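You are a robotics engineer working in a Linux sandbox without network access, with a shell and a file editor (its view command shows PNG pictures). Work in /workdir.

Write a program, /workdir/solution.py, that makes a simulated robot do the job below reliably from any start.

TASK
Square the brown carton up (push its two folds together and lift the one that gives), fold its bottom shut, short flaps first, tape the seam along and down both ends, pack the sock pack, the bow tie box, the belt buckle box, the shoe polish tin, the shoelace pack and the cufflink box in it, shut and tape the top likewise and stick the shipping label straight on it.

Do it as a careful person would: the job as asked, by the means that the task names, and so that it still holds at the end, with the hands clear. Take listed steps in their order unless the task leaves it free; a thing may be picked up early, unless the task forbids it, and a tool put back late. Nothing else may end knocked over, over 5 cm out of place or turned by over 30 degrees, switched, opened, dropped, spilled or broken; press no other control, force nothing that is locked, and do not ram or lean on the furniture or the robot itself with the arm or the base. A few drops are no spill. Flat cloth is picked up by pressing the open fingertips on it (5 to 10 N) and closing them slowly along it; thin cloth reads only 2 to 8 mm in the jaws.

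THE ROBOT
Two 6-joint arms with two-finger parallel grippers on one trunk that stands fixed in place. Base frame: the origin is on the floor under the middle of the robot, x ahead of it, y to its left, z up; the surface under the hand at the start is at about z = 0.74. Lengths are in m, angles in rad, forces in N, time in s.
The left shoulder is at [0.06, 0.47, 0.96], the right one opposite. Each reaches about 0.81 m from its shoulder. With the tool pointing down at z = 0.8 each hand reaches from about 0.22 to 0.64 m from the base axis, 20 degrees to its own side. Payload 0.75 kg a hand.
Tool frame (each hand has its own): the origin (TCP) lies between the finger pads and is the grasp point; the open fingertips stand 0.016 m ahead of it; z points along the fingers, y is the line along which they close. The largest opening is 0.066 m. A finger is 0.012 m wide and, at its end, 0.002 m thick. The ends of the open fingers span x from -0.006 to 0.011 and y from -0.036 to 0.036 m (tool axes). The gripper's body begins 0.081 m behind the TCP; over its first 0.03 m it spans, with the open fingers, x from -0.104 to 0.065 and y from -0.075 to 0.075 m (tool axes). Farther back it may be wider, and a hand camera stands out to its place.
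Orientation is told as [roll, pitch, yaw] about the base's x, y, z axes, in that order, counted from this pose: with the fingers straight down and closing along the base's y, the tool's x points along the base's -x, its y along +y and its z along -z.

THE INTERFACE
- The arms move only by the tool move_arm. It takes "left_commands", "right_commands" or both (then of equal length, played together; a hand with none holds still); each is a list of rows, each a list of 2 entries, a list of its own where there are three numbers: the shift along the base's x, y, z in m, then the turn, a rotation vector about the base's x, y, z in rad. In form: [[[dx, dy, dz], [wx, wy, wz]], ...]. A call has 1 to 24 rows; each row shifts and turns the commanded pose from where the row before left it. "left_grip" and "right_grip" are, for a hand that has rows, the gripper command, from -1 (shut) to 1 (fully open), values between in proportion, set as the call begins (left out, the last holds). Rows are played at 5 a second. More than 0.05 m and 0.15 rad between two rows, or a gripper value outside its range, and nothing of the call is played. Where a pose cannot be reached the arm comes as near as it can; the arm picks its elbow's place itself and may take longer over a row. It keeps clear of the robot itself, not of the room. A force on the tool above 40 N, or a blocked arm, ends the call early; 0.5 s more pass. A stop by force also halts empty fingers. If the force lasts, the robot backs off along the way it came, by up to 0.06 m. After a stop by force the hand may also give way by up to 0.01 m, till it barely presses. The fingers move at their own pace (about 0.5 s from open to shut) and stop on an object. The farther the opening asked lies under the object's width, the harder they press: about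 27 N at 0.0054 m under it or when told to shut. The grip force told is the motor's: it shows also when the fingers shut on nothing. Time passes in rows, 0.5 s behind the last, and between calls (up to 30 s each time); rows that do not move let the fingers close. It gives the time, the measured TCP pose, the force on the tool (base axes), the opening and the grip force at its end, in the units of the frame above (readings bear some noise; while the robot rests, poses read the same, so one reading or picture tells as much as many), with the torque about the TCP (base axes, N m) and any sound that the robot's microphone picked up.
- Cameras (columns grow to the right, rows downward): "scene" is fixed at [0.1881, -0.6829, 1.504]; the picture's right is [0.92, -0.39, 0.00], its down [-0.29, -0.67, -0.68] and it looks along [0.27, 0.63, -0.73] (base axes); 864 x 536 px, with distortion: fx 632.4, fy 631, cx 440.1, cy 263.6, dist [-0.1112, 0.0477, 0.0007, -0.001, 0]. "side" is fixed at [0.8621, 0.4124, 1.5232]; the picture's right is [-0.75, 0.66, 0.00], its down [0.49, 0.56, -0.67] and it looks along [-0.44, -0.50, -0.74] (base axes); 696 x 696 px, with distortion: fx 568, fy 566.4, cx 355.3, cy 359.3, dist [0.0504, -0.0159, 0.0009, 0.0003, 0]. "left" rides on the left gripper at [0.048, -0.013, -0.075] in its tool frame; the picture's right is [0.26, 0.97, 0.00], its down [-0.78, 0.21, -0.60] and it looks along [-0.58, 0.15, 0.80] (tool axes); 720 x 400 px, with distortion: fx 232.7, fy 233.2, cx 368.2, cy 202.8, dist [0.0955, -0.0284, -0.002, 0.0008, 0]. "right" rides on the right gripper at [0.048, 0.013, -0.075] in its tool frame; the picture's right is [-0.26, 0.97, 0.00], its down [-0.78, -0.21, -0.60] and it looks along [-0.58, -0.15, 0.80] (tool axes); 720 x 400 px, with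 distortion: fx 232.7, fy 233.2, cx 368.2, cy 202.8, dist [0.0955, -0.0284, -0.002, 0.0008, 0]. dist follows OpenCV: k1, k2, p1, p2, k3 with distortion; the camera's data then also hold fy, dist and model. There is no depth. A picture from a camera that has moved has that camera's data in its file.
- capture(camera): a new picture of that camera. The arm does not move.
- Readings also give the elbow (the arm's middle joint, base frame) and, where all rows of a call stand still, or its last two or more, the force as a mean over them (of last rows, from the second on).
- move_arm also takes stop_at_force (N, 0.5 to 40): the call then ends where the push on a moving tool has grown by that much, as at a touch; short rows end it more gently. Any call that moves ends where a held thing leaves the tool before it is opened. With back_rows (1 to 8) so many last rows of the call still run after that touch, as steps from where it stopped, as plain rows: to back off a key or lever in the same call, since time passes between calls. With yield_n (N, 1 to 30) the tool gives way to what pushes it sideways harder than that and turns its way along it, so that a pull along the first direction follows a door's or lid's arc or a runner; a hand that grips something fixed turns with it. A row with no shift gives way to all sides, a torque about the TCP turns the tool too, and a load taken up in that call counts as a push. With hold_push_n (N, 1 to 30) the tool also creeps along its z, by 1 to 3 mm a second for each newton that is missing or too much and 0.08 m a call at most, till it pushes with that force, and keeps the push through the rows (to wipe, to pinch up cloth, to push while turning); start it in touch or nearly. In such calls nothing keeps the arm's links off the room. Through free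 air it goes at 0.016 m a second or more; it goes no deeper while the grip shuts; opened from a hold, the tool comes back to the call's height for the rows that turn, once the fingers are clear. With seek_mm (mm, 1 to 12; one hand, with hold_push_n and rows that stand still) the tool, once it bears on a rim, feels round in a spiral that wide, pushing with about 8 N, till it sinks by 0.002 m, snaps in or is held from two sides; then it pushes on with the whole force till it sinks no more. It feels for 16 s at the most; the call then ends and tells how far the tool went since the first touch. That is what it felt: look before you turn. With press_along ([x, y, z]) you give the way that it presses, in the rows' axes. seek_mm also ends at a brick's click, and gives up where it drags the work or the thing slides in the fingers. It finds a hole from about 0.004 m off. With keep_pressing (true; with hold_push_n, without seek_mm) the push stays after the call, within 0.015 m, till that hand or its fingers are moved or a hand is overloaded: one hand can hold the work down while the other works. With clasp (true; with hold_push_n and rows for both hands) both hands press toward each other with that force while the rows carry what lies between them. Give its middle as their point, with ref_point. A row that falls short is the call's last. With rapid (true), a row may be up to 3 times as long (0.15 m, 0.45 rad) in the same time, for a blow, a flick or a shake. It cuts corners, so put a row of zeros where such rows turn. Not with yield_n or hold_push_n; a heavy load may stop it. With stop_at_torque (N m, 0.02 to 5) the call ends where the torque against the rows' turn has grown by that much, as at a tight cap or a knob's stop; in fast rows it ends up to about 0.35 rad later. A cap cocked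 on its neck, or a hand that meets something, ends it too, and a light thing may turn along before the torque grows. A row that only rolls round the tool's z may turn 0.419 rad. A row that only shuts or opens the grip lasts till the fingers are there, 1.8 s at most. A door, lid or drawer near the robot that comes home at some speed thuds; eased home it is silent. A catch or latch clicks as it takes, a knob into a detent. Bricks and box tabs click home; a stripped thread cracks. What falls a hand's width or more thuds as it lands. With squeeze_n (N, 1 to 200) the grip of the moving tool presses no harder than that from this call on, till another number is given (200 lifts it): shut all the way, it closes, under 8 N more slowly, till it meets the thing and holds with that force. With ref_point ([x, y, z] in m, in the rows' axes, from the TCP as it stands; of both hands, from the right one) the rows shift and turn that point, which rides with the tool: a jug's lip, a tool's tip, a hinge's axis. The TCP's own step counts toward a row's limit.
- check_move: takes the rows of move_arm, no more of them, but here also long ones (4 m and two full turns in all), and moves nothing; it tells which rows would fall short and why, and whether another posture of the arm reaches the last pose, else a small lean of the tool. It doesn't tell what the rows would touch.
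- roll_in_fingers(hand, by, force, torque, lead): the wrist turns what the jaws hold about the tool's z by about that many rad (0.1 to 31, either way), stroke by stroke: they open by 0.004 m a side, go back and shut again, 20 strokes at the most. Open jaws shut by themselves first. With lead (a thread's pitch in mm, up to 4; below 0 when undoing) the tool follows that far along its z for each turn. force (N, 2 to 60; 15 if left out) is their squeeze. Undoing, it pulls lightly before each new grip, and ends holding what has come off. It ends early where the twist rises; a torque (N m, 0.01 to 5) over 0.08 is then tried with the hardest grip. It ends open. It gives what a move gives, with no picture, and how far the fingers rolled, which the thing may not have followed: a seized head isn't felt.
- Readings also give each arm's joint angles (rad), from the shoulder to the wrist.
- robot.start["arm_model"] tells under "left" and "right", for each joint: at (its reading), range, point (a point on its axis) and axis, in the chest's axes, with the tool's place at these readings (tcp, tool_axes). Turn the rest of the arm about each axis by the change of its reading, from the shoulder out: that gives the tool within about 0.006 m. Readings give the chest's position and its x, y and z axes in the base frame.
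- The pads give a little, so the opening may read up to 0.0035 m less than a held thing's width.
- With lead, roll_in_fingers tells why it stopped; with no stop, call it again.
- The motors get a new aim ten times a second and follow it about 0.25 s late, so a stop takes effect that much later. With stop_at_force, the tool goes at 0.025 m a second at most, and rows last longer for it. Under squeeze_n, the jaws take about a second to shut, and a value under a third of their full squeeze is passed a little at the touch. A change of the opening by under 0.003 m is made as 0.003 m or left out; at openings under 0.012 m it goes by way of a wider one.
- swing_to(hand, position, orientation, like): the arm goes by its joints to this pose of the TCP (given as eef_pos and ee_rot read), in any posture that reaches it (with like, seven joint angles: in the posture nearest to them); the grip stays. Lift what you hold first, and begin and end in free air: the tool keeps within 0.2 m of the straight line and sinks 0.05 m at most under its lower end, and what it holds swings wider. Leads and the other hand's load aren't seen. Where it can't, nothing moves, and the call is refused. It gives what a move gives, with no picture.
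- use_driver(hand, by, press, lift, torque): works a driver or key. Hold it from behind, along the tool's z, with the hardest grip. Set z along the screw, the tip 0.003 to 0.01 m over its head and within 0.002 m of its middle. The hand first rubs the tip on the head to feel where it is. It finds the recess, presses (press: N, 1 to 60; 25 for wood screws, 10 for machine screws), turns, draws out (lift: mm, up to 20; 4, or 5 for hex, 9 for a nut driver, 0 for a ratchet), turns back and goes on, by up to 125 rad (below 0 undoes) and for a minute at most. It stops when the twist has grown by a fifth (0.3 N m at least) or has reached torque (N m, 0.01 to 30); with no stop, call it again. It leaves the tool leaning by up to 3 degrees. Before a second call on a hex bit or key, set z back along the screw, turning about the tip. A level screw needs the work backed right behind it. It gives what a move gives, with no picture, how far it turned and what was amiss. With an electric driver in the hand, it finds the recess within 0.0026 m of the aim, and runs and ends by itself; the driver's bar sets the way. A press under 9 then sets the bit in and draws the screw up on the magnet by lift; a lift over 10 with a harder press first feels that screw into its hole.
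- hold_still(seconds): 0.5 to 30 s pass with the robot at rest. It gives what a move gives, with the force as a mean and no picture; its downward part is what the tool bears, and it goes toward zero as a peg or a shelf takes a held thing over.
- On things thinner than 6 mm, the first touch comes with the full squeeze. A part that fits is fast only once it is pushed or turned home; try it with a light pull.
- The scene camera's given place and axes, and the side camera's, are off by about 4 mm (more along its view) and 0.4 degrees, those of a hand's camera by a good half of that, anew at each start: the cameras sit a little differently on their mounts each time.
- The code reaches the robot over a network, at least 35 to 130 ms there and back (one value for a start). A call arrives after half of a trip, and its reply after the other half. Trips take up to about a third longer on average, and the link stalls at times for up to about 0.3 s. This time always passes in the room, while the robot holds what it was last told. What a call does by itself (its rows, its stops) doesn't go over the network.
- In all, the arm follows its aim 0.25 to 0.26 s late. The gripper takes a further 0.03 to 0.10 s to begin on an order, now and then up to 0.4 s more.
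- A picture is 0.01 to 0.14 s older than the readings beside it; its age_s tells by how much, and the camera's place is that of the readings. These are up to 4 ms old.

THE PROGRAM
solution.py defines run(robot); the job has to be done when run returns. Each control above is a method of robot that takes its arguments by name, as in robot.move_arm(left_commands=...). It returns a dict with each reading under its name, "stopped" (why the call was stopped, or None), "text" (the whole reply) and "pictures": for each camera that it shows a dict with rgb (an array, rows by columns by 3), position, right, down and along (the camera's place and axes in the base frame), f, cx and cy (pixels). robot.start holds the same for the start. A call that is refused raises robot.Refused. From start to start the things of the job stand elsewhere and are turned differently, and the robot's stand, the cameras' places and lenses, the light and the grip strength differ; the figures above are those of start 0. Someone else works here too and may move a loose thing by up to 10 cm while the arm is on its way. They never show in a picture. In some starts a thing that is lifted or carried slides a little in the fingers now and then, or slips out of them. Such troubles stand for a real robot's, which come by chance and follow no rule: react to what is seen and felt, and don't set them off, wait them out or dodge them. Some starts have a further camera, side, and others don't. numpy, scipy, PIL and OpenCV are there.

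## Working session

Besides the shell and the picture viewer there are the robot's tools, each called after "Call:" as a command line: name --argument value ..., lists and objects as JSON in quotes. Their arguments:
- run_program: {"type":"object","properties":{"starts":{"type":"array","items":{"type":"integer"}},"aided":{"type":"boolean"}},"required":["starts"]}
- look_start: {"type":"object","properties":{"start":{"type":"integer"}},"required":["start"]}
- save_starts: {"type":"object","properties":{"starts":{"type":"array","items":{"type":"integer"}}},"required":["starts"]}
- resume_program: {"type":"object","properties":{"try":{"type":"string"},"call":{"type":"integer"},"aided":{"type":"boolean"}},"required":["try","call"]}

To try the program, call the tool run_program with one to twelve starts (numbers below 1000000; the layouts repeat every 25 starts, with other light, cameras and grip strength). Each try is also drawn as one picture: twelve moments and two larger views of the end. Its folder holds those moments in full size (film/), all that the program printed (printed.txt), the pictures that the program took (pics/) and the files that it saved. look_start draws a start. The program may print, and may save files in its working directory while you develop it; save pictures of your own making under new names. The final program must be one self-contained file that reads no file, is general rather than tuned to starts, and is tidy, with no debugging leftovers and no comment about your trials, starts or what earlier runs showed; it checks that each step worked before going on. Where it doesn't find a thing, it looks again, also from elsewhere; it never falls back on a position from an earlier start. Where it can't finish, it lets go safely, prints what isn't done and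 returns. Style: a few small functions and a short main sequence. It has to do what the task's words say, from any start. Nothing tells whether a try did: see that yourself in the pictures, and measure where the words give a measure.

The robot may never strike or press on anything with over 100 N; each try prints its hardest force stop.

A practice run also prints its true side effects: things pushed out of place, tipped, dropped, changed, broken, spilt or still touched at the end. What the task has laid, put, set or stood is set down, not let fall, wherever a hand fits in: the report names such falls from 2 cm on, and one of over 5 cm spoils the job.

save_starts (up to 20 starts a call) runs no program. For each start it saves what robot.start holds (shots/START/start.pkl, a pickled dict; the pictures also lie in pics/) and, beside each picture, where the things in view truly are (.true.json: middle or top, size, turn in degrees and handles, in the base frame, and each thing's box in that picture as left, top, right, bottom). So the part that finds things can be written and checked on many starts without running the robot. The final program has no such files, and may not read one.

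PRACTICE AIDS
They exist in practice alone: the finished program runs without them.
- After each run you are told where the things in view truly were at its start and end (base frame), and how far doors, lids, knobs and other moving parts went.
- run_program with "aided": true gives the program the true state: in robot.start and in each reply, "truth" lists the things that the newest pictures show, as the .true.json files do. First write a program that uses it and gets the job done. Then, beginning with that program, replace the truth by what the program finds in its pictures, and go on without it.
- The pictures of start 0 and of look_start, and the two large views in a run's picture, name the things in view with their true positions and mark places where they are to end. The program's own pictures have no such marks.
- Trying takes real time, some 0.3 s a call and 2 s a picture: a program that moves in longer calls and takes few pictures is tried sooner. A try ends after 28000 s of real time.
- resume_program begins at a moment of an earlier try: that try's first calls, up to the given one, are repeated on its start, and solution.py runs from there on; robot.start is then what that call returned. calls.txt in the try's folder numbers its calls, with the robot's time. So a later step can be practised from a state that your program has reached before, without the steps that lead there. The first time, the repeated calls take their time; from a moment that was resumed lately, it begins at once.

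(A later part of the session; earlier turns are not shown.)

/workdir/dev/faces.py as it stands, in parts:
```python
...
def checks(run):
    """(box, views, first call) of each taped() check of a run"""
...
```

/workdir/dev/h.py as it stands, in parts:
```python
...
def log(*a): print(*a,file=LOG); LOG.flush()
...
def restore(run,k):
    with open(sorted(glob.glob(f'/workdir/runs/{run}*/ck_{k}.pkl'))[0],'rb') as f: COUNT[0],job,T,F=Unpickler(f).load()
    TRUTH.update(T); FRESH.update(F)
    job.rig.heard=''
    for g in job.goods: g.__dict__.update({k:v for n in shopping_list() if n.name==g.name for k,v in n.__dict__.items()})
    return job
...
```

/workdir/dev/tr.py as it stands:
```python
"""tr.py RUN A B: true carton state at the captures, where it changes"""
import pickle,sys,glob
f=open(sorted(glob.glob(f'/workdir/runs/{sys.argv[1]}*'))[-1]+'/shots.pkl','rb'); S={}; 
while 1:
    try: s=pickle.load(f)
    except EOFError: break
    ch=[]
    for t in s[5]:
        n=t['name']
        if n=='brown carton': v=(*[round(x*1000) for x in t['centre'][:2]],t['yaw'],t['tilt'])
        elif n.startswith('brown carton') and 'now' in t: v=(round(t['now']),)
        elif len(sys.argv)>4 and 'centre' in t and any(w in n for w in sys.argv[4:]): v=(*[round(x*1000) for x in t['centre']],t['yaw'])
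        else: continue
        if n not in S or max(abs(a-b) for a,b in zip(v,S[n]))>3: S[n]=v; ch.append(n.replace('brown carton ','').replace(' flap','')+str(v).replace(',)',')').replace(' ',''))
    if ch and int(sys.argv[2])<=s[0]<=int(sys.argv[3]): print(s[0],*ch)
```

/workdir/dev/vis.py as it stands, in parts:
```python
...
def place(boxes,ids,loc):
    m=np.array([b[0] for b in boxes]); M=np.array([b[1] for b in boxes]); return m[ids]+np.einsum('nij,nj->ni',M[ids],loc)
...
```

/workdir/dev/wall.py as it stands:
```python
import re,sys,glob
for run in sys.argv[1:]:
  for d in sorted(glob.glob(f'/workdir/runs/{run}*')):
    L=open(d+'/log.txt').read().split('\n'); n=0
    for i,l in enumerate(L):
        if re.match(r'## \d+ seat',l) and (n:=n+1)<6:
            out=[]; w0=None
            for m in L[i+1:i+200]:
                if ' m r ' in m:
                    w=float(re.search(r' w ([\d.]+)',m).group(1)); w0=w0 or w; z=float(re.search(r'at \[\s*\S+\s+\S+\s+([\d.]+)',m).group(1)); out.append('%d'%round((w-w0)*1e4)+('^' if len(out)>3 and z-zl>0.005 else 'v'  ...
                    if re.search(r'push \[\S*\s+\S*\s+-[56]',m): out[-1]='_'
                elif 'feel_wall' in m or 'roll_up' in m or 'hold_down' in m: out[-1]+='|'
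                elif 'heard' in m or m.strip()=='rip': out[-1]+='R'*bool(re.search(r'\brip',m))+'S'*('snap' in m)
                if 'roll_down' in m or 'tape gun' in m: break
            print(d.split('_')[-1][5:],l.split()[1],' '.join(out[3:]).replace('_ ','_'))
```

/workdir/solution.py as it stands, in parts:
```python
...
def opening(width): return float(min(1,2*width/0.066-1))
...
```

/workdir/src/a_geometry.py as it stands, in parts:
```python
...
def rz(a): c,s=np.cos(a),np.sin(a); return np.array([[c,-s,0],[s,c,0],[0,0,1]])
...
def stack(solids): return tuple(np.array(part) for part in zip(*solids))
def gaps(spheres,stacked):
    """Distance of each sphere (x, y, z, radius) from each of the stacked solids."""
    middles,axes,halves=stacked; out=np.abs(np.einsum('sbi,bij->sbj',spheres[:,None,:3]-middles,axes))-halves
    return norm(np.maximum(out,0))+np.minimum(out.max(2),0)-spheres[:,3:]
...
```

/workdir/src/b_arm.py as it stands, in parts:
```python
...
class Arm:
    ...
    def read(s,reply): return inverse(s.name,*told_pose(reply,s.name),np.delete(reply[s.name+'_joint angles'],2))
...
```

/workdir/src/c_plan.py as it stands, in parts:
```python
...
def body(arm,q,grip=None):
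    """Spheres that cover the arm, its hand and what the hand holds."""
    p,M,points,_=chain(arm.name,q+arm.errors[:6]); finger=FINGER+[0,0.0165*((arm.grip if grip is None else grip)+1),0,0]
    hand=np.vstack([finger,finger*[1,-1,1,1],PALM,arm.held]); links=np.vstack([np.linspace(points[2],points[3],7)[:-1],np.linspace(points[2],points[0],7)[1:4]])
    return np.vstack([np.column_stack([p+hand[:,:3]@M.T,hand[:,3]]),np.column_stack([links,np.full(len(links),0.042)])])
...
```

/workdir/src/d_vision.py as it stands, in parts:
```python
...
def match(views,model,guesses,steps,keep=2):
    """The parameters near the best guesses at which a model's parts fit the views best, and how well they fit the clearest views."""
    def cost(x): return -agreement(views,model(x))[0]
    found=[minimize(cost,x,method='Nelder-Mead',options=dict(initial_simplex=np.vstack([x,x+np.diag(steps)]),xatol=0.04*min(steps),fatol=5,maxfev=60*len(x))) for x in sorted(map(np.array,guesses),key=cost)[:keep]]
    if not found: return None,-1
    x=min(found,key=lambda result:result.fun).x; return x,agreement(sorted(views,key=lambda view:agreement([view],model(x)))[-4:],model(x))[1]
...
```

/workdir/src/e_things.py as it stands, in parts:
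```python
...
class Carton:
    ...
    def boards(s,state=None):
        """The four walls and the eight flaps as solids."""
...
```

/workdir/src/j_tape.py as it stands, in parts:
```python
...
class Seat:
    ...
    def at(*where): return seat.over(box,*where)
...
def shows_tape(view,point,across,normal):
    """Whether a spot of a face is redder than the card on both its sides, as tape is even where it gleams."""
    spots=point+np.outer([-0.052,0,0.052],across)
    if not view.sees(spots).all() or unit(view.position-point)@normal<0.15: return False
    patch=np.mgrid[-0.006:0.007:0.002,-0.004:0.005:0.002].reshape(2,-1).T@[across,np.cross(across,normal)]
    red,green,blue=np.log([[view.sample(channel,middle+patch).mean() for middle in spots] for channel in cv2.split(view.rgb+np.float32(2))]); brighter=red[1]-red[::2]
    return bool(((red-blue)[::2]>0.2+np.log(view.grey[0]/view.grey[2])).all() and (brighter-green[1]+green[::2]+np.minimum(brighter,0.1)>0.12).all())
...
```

```bash
cd /workdir && ./rows 083_start63 729 739 q | cut -c1-150; ./rows 083_start53 650 659 q | cut -c1-150;  ./rows 083_start56 1020 1031 q | cut -c1-150; python3 dev/tr.py 083_start63 700 830 sock bow lace; grep -h "" runs/083_start56/printed.txt | head
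```

```text
729 m l at [.246 .088 .895] err [1 -1 1] w .0483 q [1.1 .16 1.98 .15 .63 -.8] F [.7, .0, -5.2]
730 m l at [.104 -.087 1.041] err [1 0 0] w .0483 q [1.65 .25 1.52 -.62 .66 .6] F [1.3, 9.3, -1.4]
731 m l at [.403 -.048 1.001] err [3 0 2] w .0483 q [1.13 .64 .94 -.46 1.08 .63] F [-6.3, 14.9, -4.0]
732 m l at [.4 -.05 .899] err [1 -2 3] w .0483 q [1.13 .84 .85 -.41 1.15 .57] F [-6.8, 15.0, -2.1]
733 m l at [.4 -.045 .817] err [0 4 -2] w .0483 q [1.13 .92 .99 -.46 .96 .67] F [-3.2, 6.3, 2.0]
734 m l at [.4 -.045 .791] err [0 3 -4] w .0483 q [1.13 .97 .99 -.47 .93 .69] F [-5.8, 12.3, 2.1]
735 m l at [.402 -.045 .793] err [2 3 -2] w .0644 q [1.13 .96 .98 -.48 .93 .69] F [-2.9, 7.1, 3.5]
736 m l at [.401 -.048 .997] err [1 1 -2] w .0644 q [1.14 .64 .96 -.47 1.07 .63] F [6.2, -11.5, .3]
## 736 set_down True sock pack 0s
737 m l at [.401 -.047 .998] err [1 1 -1] w .0504 q [1.14 .63 .96 -.47 1.07 .63] F [3.6, -7.4, -1.3]
738 m l at [.515 .068 .846] err [2 2 2] w .0504 q [.8 .76 1.17 -.26 .81 .71] F [.3, -.8, 3.7]
739 capture left
650 m l at [.366 .184 1.187] err [-1 2 -1] w .0435 q [.88 .01 1.2 -.26 1.58 1.28] F [1.4, -4.3, -1.3]
651 m l at [.357 -.095 .988] err [-2 2 0] w .0432 q [1.12 .67 .9 -.11 1.06 .65] F [-7.1, 14.3, -3.9]
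652 m l at [.356 -.097 .907] err [-3 0 -1] w .0432 q [1.12 .79 .93 -.1 1.01 .65] F [.1, .0, 2.8]
653 m l at [.358 -.096 .851] err [-1 1 -2] w .0432 q [1.12 .85 .99 -.13 .9 .68] F [2.5, -1.1, 3.2]
654 m l at [.357 -.096 .83] err [-1 1 -1] w .0432 q [1.12 .88 1.02 -.13 .85 .68] F [.0, -1.5, 2.8]
655 m l at [.358 -.097 .828] err [-1 1 -3] w .0582 q [1.12 .88 1.02 -.14 .83 .69] F [2.3, -4.9, 4.1]
656 m l at [.357 -.098 .986] err [-2 -1 -2] w .0582 q [1.12 .69 .87 -.1 1.07 .63] F [2.5, -3.4, -5.0]
## 656 set_down True cufflink box 0s
657 m l at [.357 -.098 .988] err [-2 -1 0] w .066 q [1.12 .69 .86 -.11 1.08 .63] F [1.3, .5, -4.6]
658 m l at [.56 .186 .97] err [0 3 -1] w .066 q [.73 .66 1.04 -.69 1.34 1.68] F [13.4, -11.6, .8]
659 m l at [.474 .14 .847] err [-3 1 2] w .066 q [.81 .82 1.06 -.37 1.43 2.06] F [1.6, -.6, 3.4]
1020 m l at [.406 .17 .841] err [1 3 4] w .0459 q [.89 .43 1.81 -.61 .78 1.43] F [-.7, .8, -6.1]
## 1020 take .4188790204786391 bow tie box 0s
1021 m l at [.436 .121 1.334] err [-1 3 5] w .0459 q [.96 .05 1.06 -.74 .92 1.25] F [.4, 1.6, -6.9]
1022 m l at [.365 -.089 .995] err [0 2 8] w .0459 q [1.07 .64 .95 -.02 .97 .49] F [-3.5, 5.8, .1]
1023 m l at [.363 -.089 .893] err [-1 2 8] w .0459 q [1.08 .77 1.04 -.02 .87 .48] F [2.2, -3.2, 3.8]
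1024 m l at [.382 -.1 .87] err [17 -9 63] w .0459 q [1.06 .81 1.06 -.02 .7 .48] F [-5.5, 12.7, 36.0]
1025 m l at [.383 -.102 .87] err [19 -11 86] w .0459 q [1.06 .81 1.07 -.02 .68 .48] F [1.0, -2.7, 1.4]
 !! 1025 ['stopped in row 2 (left hand): the force on the tool passed its limit at 43 N (the readings are from after the stop); the commanded pose is 
1026 m l at [.383 -.104 .884] err [0 -2 14] w .0617 q [1.06 .79 1.07 -.01 .68 .48] F [9.4, -16.6, -1.8]
1027 m l at [.365 -.094 1.005] err [0 -3 17] w .062 q [1.08 .65 .91 -.04 .99 .51] F [.1, .8, -6.0]
## 1027 set_down True bow tie box 0s
1028 m l at [.365 -.094 1.006] err [0 -3 18] w .066 q [1.08 .65 .91 -.04 .99 .51] F [1.5, -2.6, -2.3]
1029 s l at [.371 -.063 .997] err [0 3 -1] w .066 q [1.07 .58 1.05 -.1 .97 .59] F [9.1, -16.3, 2.5]
1030 m l at [.386 .181 1.071] err [-1 0 4] w .066 q [.98 -.05 1.77 -.73 1.03 1.41] F [4.9, -7.9, 2.4]
1031 m l at [.289 .271 .864] err [1 4 2] w .066 q [1. .12 2.2 -.57 1.01 2.12] F [1.8, -1.8, 3.4]
720 bow tie box(362,-101,760,-31.0) left bottom(90)
739 brown carton(462,35,-36.0,41) sock pack(438,4,778,144.0) bow tie box(418,-26,811,-36.0)
742 brown carton(446,15,-28.0,90) sock pack(432,-8,766,152.0) bow tie box(411,-52,760,-28.0)
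751 brown carton(453,-17,-30.0,90) sock pack(439,-40,766,150.0) bow tie box(416,-83,760,-30.0) front top(-13)
771 brown carton(426,-5,-30.0,90) sock pack(411,-28,766,150.0) bow tie box(388,-71,760,-30.0) shoelace pack(340,-95,757,-38.0)
792 brown carton(430,-1,-33.0,90) sock pack(414,-24,766,147.0) bow tie box(390,-67,760,-33.0) shoelace pack(343,-89,757,-41.0) left top(39) front top(-18)
FAILED 10 fold the top shut Trouble('the flaps would not fold shut')
```

```bash
cd /workdir && cat > dev/clr.py <<'E'
"""clr.py RUN STEP hand A B [grip]: least clearance from the carton (as at that checkpoint) between logged calls"""
import sys,re
exec(open('/workdir/dev/lib.py').read())
run,step,hand,A,B=sys.argv[1:6]; job=restore(run,int(step)); arm=job.rig.arms[hand]; st=stack(job.box.boards()); last=None; print(job.box.place,job.box.flaps)
for l in open(sorted(glob.glob(f'runs/{run}*'))[-1]+'/log.txt'):
    if (m:=re.match(r'(\d+) [ms] (.) at .* w (\S+) q \[(.*?)\]',l)) and m[2]==hand[0] and int(A)<=int(m[1])<=int(B):
        q=np.array(m[4].split(),float)
        if last is not None:
            G=np.array([gaps(body(arm,x,opening(float(m[3]))),st) for x in np.linspace(last,q,21)]); t,s,b=np.unravel_index(G.argmin(),G.shape); e=np.unravel_index(G[-1].argmin(),G[-1].shape)
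            print(m[1],f'min {G.min():.3f} at t={t/20} sphere {s} board {b}; end {G[-1].min():.3f} sphere {e[0]} board {e[1]}')
        last=q
E
python3 dev/clr.py 083_start63 9 left 734 738; python3 dev/clr.py 083_start53 9 left 646 660; ./rows 083_start53 640 649 q | cut -c1-130
```

```text
[ 0.387 -0.07   0.935] [-15.97    1.281 -16.174   0.697]
735 min 0.000 at t=0.0 sphere 21 board 4; end 0.008 sphere 21 board 4
736 min 0.008 at t=0.0 sphere 21 board 4; end 0.070 sphere 0 board 7
737 min 0.074 at t=0.0 sphere 0 board 7; end 0.078 sphere 0 board 7
738 min -0.023 at t=0.95 sphere 12 board 7; end -0.015 sphere 12 board 7
[ 0.38  -0.072  0.966] [-14.148   3.115 -16.215   0.329]
647 min 0.019 at t=0.0 sphere 21 board 4; end 0.019 sphere 21 board 4
648 min 0.019 at t=0.0 sphere 21 board 4; end 0.019 sphere 21 board 4
649 min 0.019 at t=0.0 sphere 21 board 4; end 0.028 sphere 19 board 7
650 min 0.028 at t=0.15 sphere 24 board 4; end 0.261 sphere 6 board 7
651 min 0.067 at t=1.0 sphere 6 board 1; end 0.067 sphere 6 board 1
652 min 0.017 at t=1.0 sphere 24 board 4; end 0.017 sphere 24 board 4
653 min 0.003 at t=1.0 sphere 12 board 1; end 0.003 sphere 12 board 1
654 min -0.003 at t=1.0 sphere 12 board 1; end -0.003 sphere 12 board 1
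655 min -0.003 at t=1.0 sphere 12 board 1; end -0.003 sphere 12 board 1
656 min -0.003 at t=0.0 sphere 12 board 1; end 0.059 sphere 6 board 1
657 min 0.057 at t=0.0 sphere 6 board 1; end 0.060 sphere 6 board 1
658 min 0.026 at t=0.3 sphere 0 board 7; end 0.118 sphere 24 board 7
659 min 0.026 at t=1.0 sphere 24 board 7; end 0.026 sphere 24 board 7
640 capture left
641 capture scene
## 641 cufflink box True .76 .1s [.3 .181 1.503] ERR [3 -6] -3
642 m l at [.307 .184 .803] err [6 6 1] w .0603 q [.98 .55 1.75 -.23 1.2 2.72] F [2.4, .6, 7.4]
643 m l at [.301 .181 .771] err [1 3 -1] w .0603 q [.99 .63 1.75 -.23 1.14 2.73] F [3.1, 2.0, 6.2]
644 m l at [.293 .175 .771] err [-7 -3 -1] w .0603 q [1.01 .62 1.76 -.22 1.12 2.72] F [4.5, -3.0, -1.6]
645 m l at [.297 .173 .774] err [-3 -5 3] w .0603 q [1.01 .62 1.73 -.23 1.14 2.72] F [-5.9, 6.7, 6.2]
646 m l at [.301 .177 .771] err [0 -1 0] w .0603 q [1. .62 1.75 -.23 1.13 2.72] F [-1.3, -2.2, 4.2]
647 m l at [.301 .178 .771] err [1 0 -1] w .0483 q [1. .62 1.75 -.24 1.12 2.73] F [-1.1, -2.2, 4.5]
648 m l at [.301 .179 .77] err [1 1 -1] w .0435 q [1. .62 1.75 -.24 1.12 2.73] F [.7, -3.9, 7.0]
649 m l at [.3 .18 .839] err [0 2 -2] w .0435 q [1. .48 1.73 -.22 1.3 2.68] F [-.1, .3, -6.3]
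## 649 take .4188790204786391 cufflink box 0s
```

```bash
cd /workdir && python3 - <<'E'
import sys
exec(open('/workdir/dev/faces.py').read().split("if __name__")[0])
for run in ('083_start55','083_start56','083_start57'):
  for box,views,*_ in checks(run):
    views=views(); K=rz(box.place[2]); line=[(along,BOARD/2,Z) for along in np.linspace(-0.11,0.11,12)]+[(end*END,-depth,end*Y) for end in (-1,1) for depth in (0.016,0.026,0.036,0.047)]
    print(run,box.sealed,[sum(shows_tape(view,box.at(np.array([0,along,height]))[0],K@X,K@normal) for view in views) for along,height,normal in line])
E
for k in 55 56 57; do python3 dev/wall.py 083_start$k | cut -c1-200; done; python3 dev/faces.py 083_start57:0:-1 083_start55:0:0
```

```text
083_start55 False [9, 9, 9, 9, 10, 12, 11, 11, 9, 8, 8, 8, 2, 2, 2, 2, 1, 5, 5, 5]
083_start55 False [8, 8, 8, 8, 9, 11, 11, 11, 9, 9, 7, 8, 1, 1, 1, 1, 2, 5, 5, 5]
083_start55 True [5, 5, 5, 6, 7, 7, 7, 7, 6, 5, 5, 7, 1, 1, 1, 1, 3, 3, 3, 3]
083_start56 False [9, 9, 9, 9, 10, 11, 11, 10, 9, 8, 8, 8, 0, 2, 2, 2, 7, 7, 7, 7]
083_start56 False [10, 10, 10, 10, 12, 12, 12, 10, 10, 9, 9, 9, 0, 2, 2, 2, 8, 8, 8, 8]
083_start56 False [6, 6, 6, 6, 8, 8, 8, 7, 6, 5, 6, 6, 1, 1, 1, 1, 5, 5, 5, 5]
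083_start57 False [10, 10, 10, 10, 11, 12, 12, 12, 10, 10, 9, 10, 0, 0, 0, 2, 4, 5, 5, 5]
083_start57 False [5, 5, 5, 5, 5, 7, 7, 7, 5, 5, 6, 7, 1, 1, 1, 1, 3, 3, 3, 3]
55 416 0 0 0 1 5R|| 9^ 9^ 9^R 9^ 9^ 9^R 7^R 0^ 0v 0 ___R __R __R _R _R _R| _R __R _R __R| 0 0 0v 4R 6v 9vR 10 10 11vR 11
55 554 0 0 1 2R 11|| 14^ 14^ 14R 14^ 14^ 14^ 9^ 1^ 0 0 _R __R __R _R _R __R _R| _R __R _R __R| 0 0 0v 4R 7v 10v 13vR 15 16
55 1012 0 0 0 2R 9|| 9 9^ 10^R 10^ 12^R 12^ 4^ 0 0 0 _R __R _R ___R __R _R| _R __R _R __R| 4 0 0v 4vR 11v 16vR 16 16 15
56 529 0 0 0 0 10|| 13^ 13^R 13^ 13^R 13^ 13^ 10^ 0^ 0 0 _RS __R _R _R _R _R _R __R| _R __R __R _R| 10 6^ 0v 3R 3 3 3vR 3v 3v 3v 3v 6^
56 671 0 0 0 0 6|| 10^R 10^ 10^ 10^ 10^ 10^ 10^ 0^ 0 0 _RS __R _R _R _R _R _R __R| _R __R _R __R| 6 3 0v 10R 10 13vR 16v 20v 20^
56 808 0 0 0 0 3| 6| 10^R 10^ 10^R 10 10^ 10^R 10^ 0^ 0R 0 ___R __R _R _R _R __R| _R __R __R _R| 6 3 0v 6^R 6 10vR 10v 10 10v 10^
57 347 0 0 0 5|| 8^R 8^ 8 8^ 8^ 8^ 8^ 2^ 0 0 _RS __R __R __R __R _R| _R __R __R _R| 8 8 0v 16vR 19 19 19v 16^
57 482 0 0 2 5|| 8^R 8^ 8R 8^ 8^ 8^ 8^ 2^R 0 0 ___R __R _R __R __R| _R __R __R _R| 5 0 0v 14R 14v 14R 14 14v 16v 14^
```

```bash
cd /workdir; wc -c src/*.py; cat src/a_geometry.py src/b_arm.py src/c_plan.py
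```

```text
 2674 src/a_geometry.py
10727 src/b_arm.py
 6228 src/c_plan.py
12132 src/d_vision.py
 8566 src/e_things.py
 6747 src/f_survey.py
11926 src/g_goods.py
10829 src/h_square.py
 5123 src/i_flaps.py
10355 src/j_tape.py
 3878 src/k_label.py
 1417 src/z_main.py
90602 total
"""Set up a folding carton, tape its bottom, pack it, tape its top and label it.

Poses are pairs (position, axes) in the base frame, solids are triples (middle, axes, half sizes), and a place is
x, y and a heading on the table. Both arms and the cameras are first calibrated on the flat carton's outline.
"""
import contextlib
import copy
import cv2
import numpy as np
from scipy import ndimage
from scipy.optimize import least_squares, minimize
from scipy.spatial.transform import Rotation
SECTION='Geometry'
X,Y,Z=np.eye(3); NO_PUSH=np.zeros(3); DOWN=np.diag([-1.,1,-1]); TABLE=0.74; rad=np.radians
class Trouble(Exception):
    """Something that keeps a step from being done."""
class Unreachable(Trouble):
    """A pose or a way that an arm cannot take."""
def rx(a): c,s=np.cos(a),np.sin(a); return np.array([[1,0,0],[0,c,-s],[0,s,c]])
def ry(a): c,s=np.cos(a),np.sin(a); return np.array([[c,0,s],[0,1,0],[-s,0,c]])
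def rz(a): c,s=np.cos(a),np.sin(a); return np.array([[c,-s,0],[s,c,0],[0,0,1]])
def rv(vector): return Rotation.from_rotvec(vector).as_matrix()
def turn_of(M): return Rotation.from_matrix(M).as_rotvec()
def norm(v): return np.linalg.norm(v,axis=-1)
def unit(v): return np.asarray(v,float)/norm(v)
def ramp(x,zero,one): return np.clip((x-zero)/(one-zero),0,1)
def wrap(angle,period=2*np.pi): return (angle+period/2)%period-period/2
def spot(place,height=0): return np.array([place[0],place[1],TABLE+height])
def tool(z,y):
    """Axes with the given z and a y as near as may be to the given one."""
    z=unit(z); y=unit(y-z*np.dot(y,z)); return np.column_stack([np.cross(y,z),y,z])
def up(pose,height): return pose[0]+Z*height,pose[1]
def block(low,high): return np.add(low,high)/2,np.eye(3),np.subtract(high,low)/2
def corners(solid): return solid[0]+CORNERS*solid[2]@solid[1].T
def stack(solids): return tuple(np.array(part) for part in zip(*solids))
def gaps(spheres,stacked):
    """Distance of each sphere (x, y, z, radius) from each of the stacked solids."""
    middles,axes,halves=stacked; out=np.abs(np.einsum('sbi,bij->sbj',spheres[:,None,:3]-middles,axes))-halves
    return norm(np.maximum(out,0))+np.minimum(out.max(2),0)-spheres[:,3:]
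def apart(spheres,others): return (norm(spheres[:,None,:3]-others[:,:3])-spheres[:,3:]-others[:,3]).min()
def footing(solid,others):
    """Distance of a solid's footprint from some upright solids."""
    grid=np.array([[x,y,0] for x in np.linspace(-1,1,5) for y in np.linspace(-1,1,5)]); points=spot(solid[0],0.003)+grid*solid[2]@solid[1].T
    return gaps(np.column_stack([points,np.zeros(len(points))]),stack(others)).min()
SECTION='The arms'
SIDE={'left':-1,'right':1}; UPPER_ARM=np.array([0.05955,0,0.3]); FOREARM=0.3; WRIST=0.1997; FLANGE=np.array([[0,0,1.],[0,1,0],[-1,0,0]])
LOW=np.array([-3.054,-1.815,0.035,-3.054,-1.833,-3.054]); HIGH=np.array([3.054,1.222,3.107,3.054,2.199,3.054])
PARK=np.array([-1.3,-0.6,2.35,0,0.7,0])
NOTE='How far each joint trails its aim through friction (rad) and gives under load (rad per N m).'
FRICTION=np.array([5.,13,10,5,3,7])*0.001; GIVE=np.array([12.5,6,4,13,7,20])*0.001; MOST_BIAS=GIVE*[5,6,4,1.5,2,0.5]
def shoulder(hand): return np.array([0.06,-0.47*SIDE[hand],0.96])
def chain(hand,q):
    """The tool's pose, and a point on each joint's axis with that axis."""
    side=SIDE[hand]; base=shoulder(hand); A=rz(side*q[0]); B=A@ry(q[1]); C=B@ry(q[2]-np.pi/2); D=C@rx(side*q[3]); E=D@ry(q[4]); F=E@rx(side*q[5])
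    elbow=base+B@UPPER_ARM; wrist=elbow+C[:,0]*FOREARM; axes=[side*A[:,2],A[:,1],B[:,1],side*C[:,0],D[:,1],side*E[:,0]]
    return wrist+F[:,0]*WRIST,F@FLANGE,np.array([base,base,elbow,wrist,wrist,wrist]),np.array(axes)
def inverse(hand,p,M,near):
    """The joints for a tool pose, with the wrist flipped the way that is nearer to `near`."""
    side=SIDE[hand]; wrist=p-M[:,2]*WRIST-shoulder(hand); upper=norm(UPPER_ARM); far=min(norm(wrist),upper+FOREARM-0.0001)
    crook=np.arctan2(UPPER_ARM[0],UPPER_ARM[2]); inner=np.arccos(np.clip((upper**2+far**2-FOREARM**2)/(2*upper*far),-1,1))
    yaw=np.arctan2(wrist[1],wrist[0]); lift=np.arctan2(norm(wrist[:2]),wrist[2])-inner-crook
    elbow=np.pi-np.arccos((upper**2+FOREARM**2-far**2)/(2*upper*FOREARM))+crook
    W=(rz(yaw)@ry(lift+elbow-np.pi/2)).T@M@FLANGE.T; bend=np.arccos(np.clip(W[0,0],-1,1))
    both=[np.array([side*yaw,lift,elbow,side*np.arctan2(k*W[1,0],-k*W[2,0]),k*bend,side*np.arctan2(k*W[0,1],k*W[0,2])]) for k in (1,-1)]
    return min(both,key=lambda q:np.abs(q-near).sum())
def told_pose(reply,hand): return np.array(reply[hand+'_eef_pos']),Rotation.from_euler('xyz',reply[hand+'_ee_rot']).as_matrix()@DOWN
class Arm:
    """One soft arm: where it is meant to be (q), how it is off (errors), and what it holds and pushes with."""
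    def __init__(s,name,reply):
        s.name=name; s.errors=np.zeros(18); s.grip=1; s.halt(reply); s.let_go()
    def read(s,reply): return inverse(s.name,*told_pose(reply,s.name),np.delete(reply[s.name+'_joint angles'],2))
    def halt(s,reply):
        """Take up from wherever the arm has been stopped."""
        s.q=s.read(reply); s.sent=told_pose(reply,s.name); s.in_step=False; s.way=np.zeros(6); s.pushed=NO_PUSH; s.relax()
    def relax(s): s.push=NO_PUSH; s.give=np.zeros(3); s.bias=np.zeros(6)
    def let_go(s): s.held=np.zeros((0,4)); s.lever=np.zeros(3); s.load=np.zeros(3),0; s.widest=1
    def pose(s,q=None,errors=None):
        """The tool's true pose; the errors are the joints' offsets and the shoulder's shift and turn."""
        errors=s.errors if errors is None else errors; p,M=chain(s.name,(s.q if q is None else q)+errors[:6])[:2]; base=shoulder(s.name); B=rv(errors[9:12])
        return base+B@(p-base)+errors[6:9],B@M
    def solve(s,pose,near):
        base=shoulder(s.name); B=rv(s.errors[9:12]).T
        q=inverse(s.name,base+B@(pose[0]-s.errors[6:9]-base),B@pose[1],near+s.errors[:6])-s.errors[:6]
        if (q<LOW+0.03).any() or (q>HIGH-0.03).any() or q[2]<0.5: raise Unreachable(f'the {s.name} hand cannot reach {pose[0].round(2)}')
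        return q
    def follow(s,pose,last):
        """Joints for a pose close by; where the wrist is straight they give up a little of its turn."""
        try:
            q=s.solve(pose,last)
            if np.abs(q-last).max()<0.3: return q
        except Unreachable:
            if abs(last[4])>0.3: raise
        q=last
        for _ in range(7):
            p,M=s.pose(q); points,axes=chain(s.name,q+s.errors[:6])[2:]; miss=pose[0]-p; twist=turn_of(pose[1]@M.T)
            J=np.vstack([np.cross(axes,p-points).T*1000,axes.T*60,np.eye(6)*3])
            q=np.clip(q+np.linalg.lstsq(J,np.r_[miss*1000,twist*60,(last-q)*3],rcond=None)[0],LOW+0.03,HIGH-0.03)
        if norm(miss)>0.002 or norm(twist)>0.06: raise Unreachable(f'the {s.name} hand cannot pass {pose[0].round(2)}')
        return q
    def track(s,poses,step=0.03,q=None):
        """Joints along straight lines through the poses."""
        q=s.q if q is None else q; path=[]
        for (p,M),goal in zip([s.pose(q)]+poses,poses):
            shift=goal[0]-p; turn=turn_of(goal[1]@M.T); n=int(max(norm(shift)/step,norm(turn)/0.1))+1
            for k in range(1,n+1): q=s.follow((p+shift*k/n,rv(turn*k/n)@M),q); path.append(q)
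        return path
    def can_track(s,poses):
        try: return bool(s.track(poses))
        except Unreachable: return False
    def sweep(s,goal): return list(np.linspace(s.q,goal,int(np.abs(goal-s.q).max()/0.1)+2)[1:])
    def aim(s,q,part=1):
        """The pose to command so that the arm comes to q in spite of friction, weight and its push."""
        s.way=np.clip(s.way+(q-s.q)/0.002,-1,1); s.q=q; p,M,points,axes=chain(s.name,q); force=s.pushed*(1-part)+s.push*part
        if part==1: s.pushed=s.push
        def torque(at,force): return np.cross(axes,p+M@at-points)@force
        lead=torque(-0.1*Z,Z)*[0,0.055,0,0.16,0.12,0]+GIVE*(torque(s.load[0],Z*s.load[1])+torque(s.lever,force))
        return chain(s.name,np.clip(q+FRICTION*s.way+s.bias+lead,LOW+0.005,HIGH-0.005))[:2]
class Rig:
    """The robot with both its arms. Moves take each hand's way under that hand's name."""
    def __init__(s,robot):
        s.robot=robot; s.reply=robot.start; s.arms={hand:Arm(hand,s.reply) for hand in SIDE}; s.left,s.right=s.arms.values(); s.scene_errors=np.zeros(6); s.heard=''
    def call(s,name,**arguments):
        s.reply=getattr(s.robot,name)(**arguments); s.heard+=s.reply['text'].partition('heard:')[2].partition('\n')[0]
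        if 'left the tool' in s.reply['text']: s.left.halt(s.reply); s.right.halt(s.reply)
        return s.reply
    def other(s,arm): return s.left if arm is s.right else s.right
    def at(s,arm): return arm.pose(arm.read(s.reply))
    def width(s,arm): return s.reply[arm.name+'_width']
    def wait(s,seconds): s.call('hold_still',seconds=seconds)
    def play(s,**paths):
        """Go through lists of joints; tells whether nothing stopped the arms."""
        n=max(map(len,paths.values())); rows={hand:[] for hand in paths}
        for k in range(n):
            steps={}
            for hand,path in paths.items():
                arm=s.arms[hand]; p,M=arm.aim(path[min(k,len(path)-1)],(k+1)/n); steps[hand]=np.array([p-arm.sent[0],turn_of(M@arm.sent[1].T)]); arm.sent=p,M
            parts=int(max((norm(step)/[0.049,0.148]).max() for step in steps.values()))+1
            for hand,step in steps.items(): rows[hand]+=[(step/parts).tolist()]*parts
        for k in range(0,len(rows[hand]),24):
            reply=s.call('move_arm',**{hand+'_commands':rows[hand][k:k+24] for hand in paths},**{hand+'_grip':s.arms[hand].grip for hand in paths})
            if reply['stopped'] or 'out of reach' in reply['text']:
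                for hand in paths: s.arms[hand].halt(reply)
                return False
        return True
    def grip(s,arm,grip):
        """Move the fingers and return their opening."""
        arm.grip=grip; s.play(**{arm.name:[arm.q]*5}); return s.width(arm)
    def go(s,step=0.015,**ways):
        """Go straight to a pose, or through a list of poses."""
        return s.play(**{hand:s.arms[hand].track(way if isinstance(way,list) else [way],step) for hand,way in ways.items()})
    def settle(s,*arms,within=0.002):
        """Make up for what the resting arms are off."""
        for _ in range(3):
            todo={}
            for arm in arms:
                lag=arm.q-arm.read(s.reply); (p,M),(p_now,M_now)=arm.pose(),s.at(arm); big=np.abs(lag)>0.0015
                if norm(p-p_now)>within or norm(turn_of(M@M_now.T))>5*within:
                    arm.bias+=np.clip(lag,-0.03,0.03)*big; arm.way=np.where(big&(arm.way*lag<0),0.7*np.sign(lag),arm.way); todo[arm.name]=[arm.q]
            if not todo or not s.play(**todo): return
    def servo(s,**ways):
        """Go through lists of steps (pose, push, normal), a call each, making up for what the soft joints have lagged.
        Where a normal is given the hand keeps its push along it and finds its own place.
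        Tells whether all went through, with no stop and no jaws pried open."""
        for steps in zip(*ways.values()):
            steps={s.arms[hand]:step for hand,step in zip(ways,steps)}
            for arm,step in steps.items(): arm.push=step[1]
            if not s.go(0.012,**{arm.name:(step[0][0]+arm.give,step[0][1]) for arm,step in steps.items()}): return False
            for arm,((p,M),_,*normals) in steps.items():
                p_now,M_now=s.at(arm)
                for normal in normals:
                    arm.give=np.clip(arm.give+normal*(normal@(p_now-p-arm.give+(M_now-M)@arm.lever)),-0.02,0.02); arm.q=arm.follow((p+arm.give,M),arm.q)
                lag=arm.q-arm.read(s.reply); arm.bias=np.clip(arm.bias+0.7*lag*(np.abs(lag)>0.0015),-MOST_BIAS,MOST_BIAS)
                if s.width(arm)>arm.widest: return False
        return True
    def steer(s,**ways):
        """Servo through poses in free air."""
        return s.servo(**{hand:[(pose,NO_PUSH) for pose in way] for hand,way in ways.items()})
    def swing(s,arm,q):
        """Let the robot itself take an arm to these joints, which also brings the commanded pose back in step."""
        before=arm.q; p,M=arm.aim(q); angles=Rotation.from_matrix(M@DOWN.T).as_euler('xyz')
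        try: reply=s.call('swing_to',hand=arm.name,position=p.tolist(),orientation=angles.tolist(),like=np.insert(q,2,0).tolist())
        except s.robot.Refused: arm.q=before; return s.play(**{arm.name:arm.sweep(q)})
        arm.sent=p,M; arm.in_step=True
        if reply['stopped']: arm.halt(reply)
        return arm.in_step
    def slew(s,arm,goal):
        """Straight move of the joints; rows cannot pass a straight wrist, so that stretch is swung."""
        path=arm.sweep(goal); least=0.12 if min(arm.q[4],goal[4])>0.12 else 0.3
        while path:
            bent=[abs(q[4])>least for q in path]
            if bent[0] and abs(arm.q[4])>least and arm.in_step: n=(bent+[False]).index(False); fine=s.play(**{arm.name:path[:n]})
            else: n=min((bent+[True]).index(True)+1,len(path),10); fine=s.swing(arm,path[n-1])
            if not fine: return False
            if np.abs(arm.read(s.reply)-arm.q).max()>0.5 and abs(arm.q[4])>0.12: arm.halt(s.reply); return False
            path=path[n:]
        return True
    def shoot(s,name): return View(s,name,s.robot.capture(camera=name)['pictures'][name])
SECTION='Ways through free air'
NOTE='Spheres (x, y, z, radius) that cover a finger and the rest of the hand, in tool axes.'
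FINGER=np.array([[.002,.002,.012,.005],[.001,.005,-.002,.010],[0,.008,-.02,.016],[.012,.011,-.043,.016],[-.012,.011,-.043,.016],[0,.01,-.065,.021]])
PALM=np.array([[0,y,-.086,.023] for y in (-.058,-.03,0,.03,.058)]+[[0,0,-.115,.04],[0,.03,-.115,.028],[0,-.03,-.115,.028],[0,0,-.16,.035],[0,0,-.2,.042],[-.094,0,-.112,.033],[-.055,0,-.125,.02],[.055,0,-.08,.016],[.04,0,-.095,.016]])
FINGERTIPS=np.array([[x,y,0.016] for x in (-0.004,0.007) for y in (-0.002,0.002)]); TIP=FINGERTIPS.mean(0)
NOTE="The layer of things on the table and what stands behind it; the robot's deck and the axes of its shoulders."
ROOM=[block([-1,-2,0],[2,2,.82]),block([.69,-2,0],[2,2,1.06])]
TRUNK=stack([block([-.5,-.62,0],[.16,.62,.83])]+[block(shoulder(hand)-Z*0.13,shoulder(hand)) for hand in SIDE])
WRISTS=np.array([[0,0,1.5,*wrist] for wrist in [(0,1,0),(0,-1,0),(2,-1,-2),(2,1,-2),(-2,1,2),(-2,-1,2),(3,1,0),(-3,1,0),(2,1,2),(-2,1,-2)]])
def poke(point,normal,M):
    """Pose in which the shut fingertips, turned as M, touch a point of a face."""
    return point-M@TIP-normal*((FINGERTIPS-TIP)@M.T@normal).min(),M
def attitude(spin,across,along):
    """Axes of a hand that points down, spun by some degrees and slanted by two slopes."""
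    return tool([across,along,-1],rz(rad(spin))@Y)
def raised(arm,pose,height):
    """A pose above the given one, leant towards the shoulder if the arm needs that."""
    axis=unit(np.cross(pose[0]-shoulder(arm.name),Z))
    for lean in np.arange(0,0.7,0.1):
        p,M=pose[0]+Z*height,rv(axis*lean)@pose[1]
        if norm(p-M[:,2]*WRIST-shoulder(arm.name))<0.58: break
    return p,M
def lift_off(rig,arm):
    """Take a hand that is not parked straight up from whatever it touches."""
    arm.relax(); way=[rig.at(arm),raised(arm,rig.at(arm),0.05)]
    if not np.allclose(arm.q,PARK) and arm.can_track(way): rig.go(**{arm.name:way})
def body(arm,q,grip=None):
    """Spheres that cover the arm, its hand and what the hand holds."""
    p,M,points,_=chain(arm.name,q+arm.errors[:6]); finger=FINGER+[0,0.0165*((arm.grip if grip is None else grip)+1),0,0]
    hand=np.vstack([finger,finger*[1,-1,1,1],PALM,arm.held]); links=np.vstack([np.linspace(points[2],points[3],7)[:-1],np.linspace(points[2],points[0],7)[1:4]])
    return np.vstack([np.column_stack([p+hand[:,:3]@M.T,hand[:,3]]),np.column_stack([links,np.full(len(links),0.042)])])
def own_room(spheres):
    """How much farther a body keeps from the trunk than the robot insists on, and its hand from its own upper arm."""
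    return min((gaps(spheres[:-3],TRUNK)-[0.012,0.118,0.118]).min(),apart(spheres[:-9],spheres[-3:]))
def room_for(arm,pose,stacked,grip):
    """How far the arm keeps from the solids at a pose, less a little if its elbow or wrist is nearly straight."""
    for near in WRISTS[:3]:
        try: q=arm.solve(pose,near)
        except Unreachable: continue
        spheres=body(arm,q,grip); return min(gaps(spheres,stacked).min(),2*own_room(spheres),0.012)-0.01*ramp(q[2],0.9,0.5)-0.01*ramp(abs(q[4]),0.5,0.1)
    return -1
def join(start,goal,clear):
    """Grow a random tree of clear joint moves from either end until the two meet."""
    trees=[[[start]],[[goal]]]; chance=np.random.default_rng(0); low=LOW+[1.6,.7,.55,.05,2.2 if min(start[4],goal[4])>0 else .05,.05]
    for k in range(1500):
        q=start+(goal-start)*chance.random()+chance.normal([0,-.25,0,0,0,0],np.array([.3,.35,.3,.5,.5,.5])*(1+k/300)); q=np.clip(q,low,HIGH-[1,.05,.3,.05,.05,.05])
        near=min(trees[k%2],key=lambda way:np.abs(way[-1]-q).sum()); q=near[-1]+(q-near[-1])*min(1,chance.uniform(0.15,1.5)/np.abs(q-near[-1]).max())
        if clear(near[-1],q):
            trees[k%2].append(near+[q]); far=min(trees[1-k%2],key=lambda way:np.abs(way[-1]-q).sum())
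            if clear(q,far[-1]): return (near+[q]+far[::-1])[::1-2*(k%2)]
    raise Unreachable('there is no free way for the arm')
def route(arm,goal,other,solids):
    """Corners of a joint path to the goal that keeps clear of the solids and of the other arm."""
    stacked=stack(ROOM+solids); them=body(other,other.q)
    def room(q):
        mine=body(arm,q); return np.r_[gaps(mine,stacked).min(0),apart(mine,them)-0.015,own_room(mine)+0.015]
    ends=[(q,room(q)) for q in (arm.q,goal)]
    def free(q): return (room(q)>=np.min([np.minimum(0.025,there-0.004+0.03*np.abs(q-end).max()) for end,there in ends],0)).all()
    def clear(a,b):
        n=int(np.abs((b-a)*[1,1,1,.5,.6,.35]).max()/0.035)+1
        return all(free(a+(b-a)*k/n) for k in sorted(range(1,n+1),key=lambda k:-(k&-k)))
    if clear(arm.q,goal): return [goal]
    way=join(arm.q,goal,clear)
    for _ in range(2):
        rest=[q for a,b in zip(way,way[1:]) for q in ((a+b)/2,b)]; way=way[:1]
        while rest:
            k=next(k for k in reversed(range(len(rest))) if k==0 or clear(way[-1],rest[k])); way.append(rest[k]); rest=rest[k+1:]
    return way[1:]
def posture(arm,poses,fits=lambda path:True):
    """Joints for the first of the poses from which all of them can be followed."""
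    seen=[]; paths=[]; trouble=Unreachable(f'the {arm.name} arm has no fit posture')
    for near in WRISTS:
        try:
            q=arm.solve(poses[0],near)
            if not any(np.allclose(q,other) for other in seen): seen.append(q); paths.append(np.array([q]+arm.track(poses[1:],q=q)))
        except Unreachable as why: trouble=why
    paths=[path for path in paths if fits(path) and min(own_room(body(arm,q,0)) for q in path)>-0.002]
    if not paths: raise trouble
    return min(paths,key=lambda path:np.abs(np.diff(path,axis=0)).sum()+0.3*np.abs(path[0]-arm.q).sum()+0.5*np.abs(path[:,3]).max())[0]
def travel(rig,arm,goal,solids,grip=None):
    """Bring an arm through free air to some joints, or to the start of a list of poses."""
    q=posture(arm,goal) if isinstance(goal,list) else goal; arm.relax()
    if grip is not None and grip!=arm.grip: rig.grip(arm,grip)
    for _ in range(4):
        if np.allclose(arm.q,q) or all(rig.slew(arm,corner) for corner in route(arm,q,rig.other(arm),solids)): return
    raise Unreachable(f'the {arm.name} arm is held up on its way')
```

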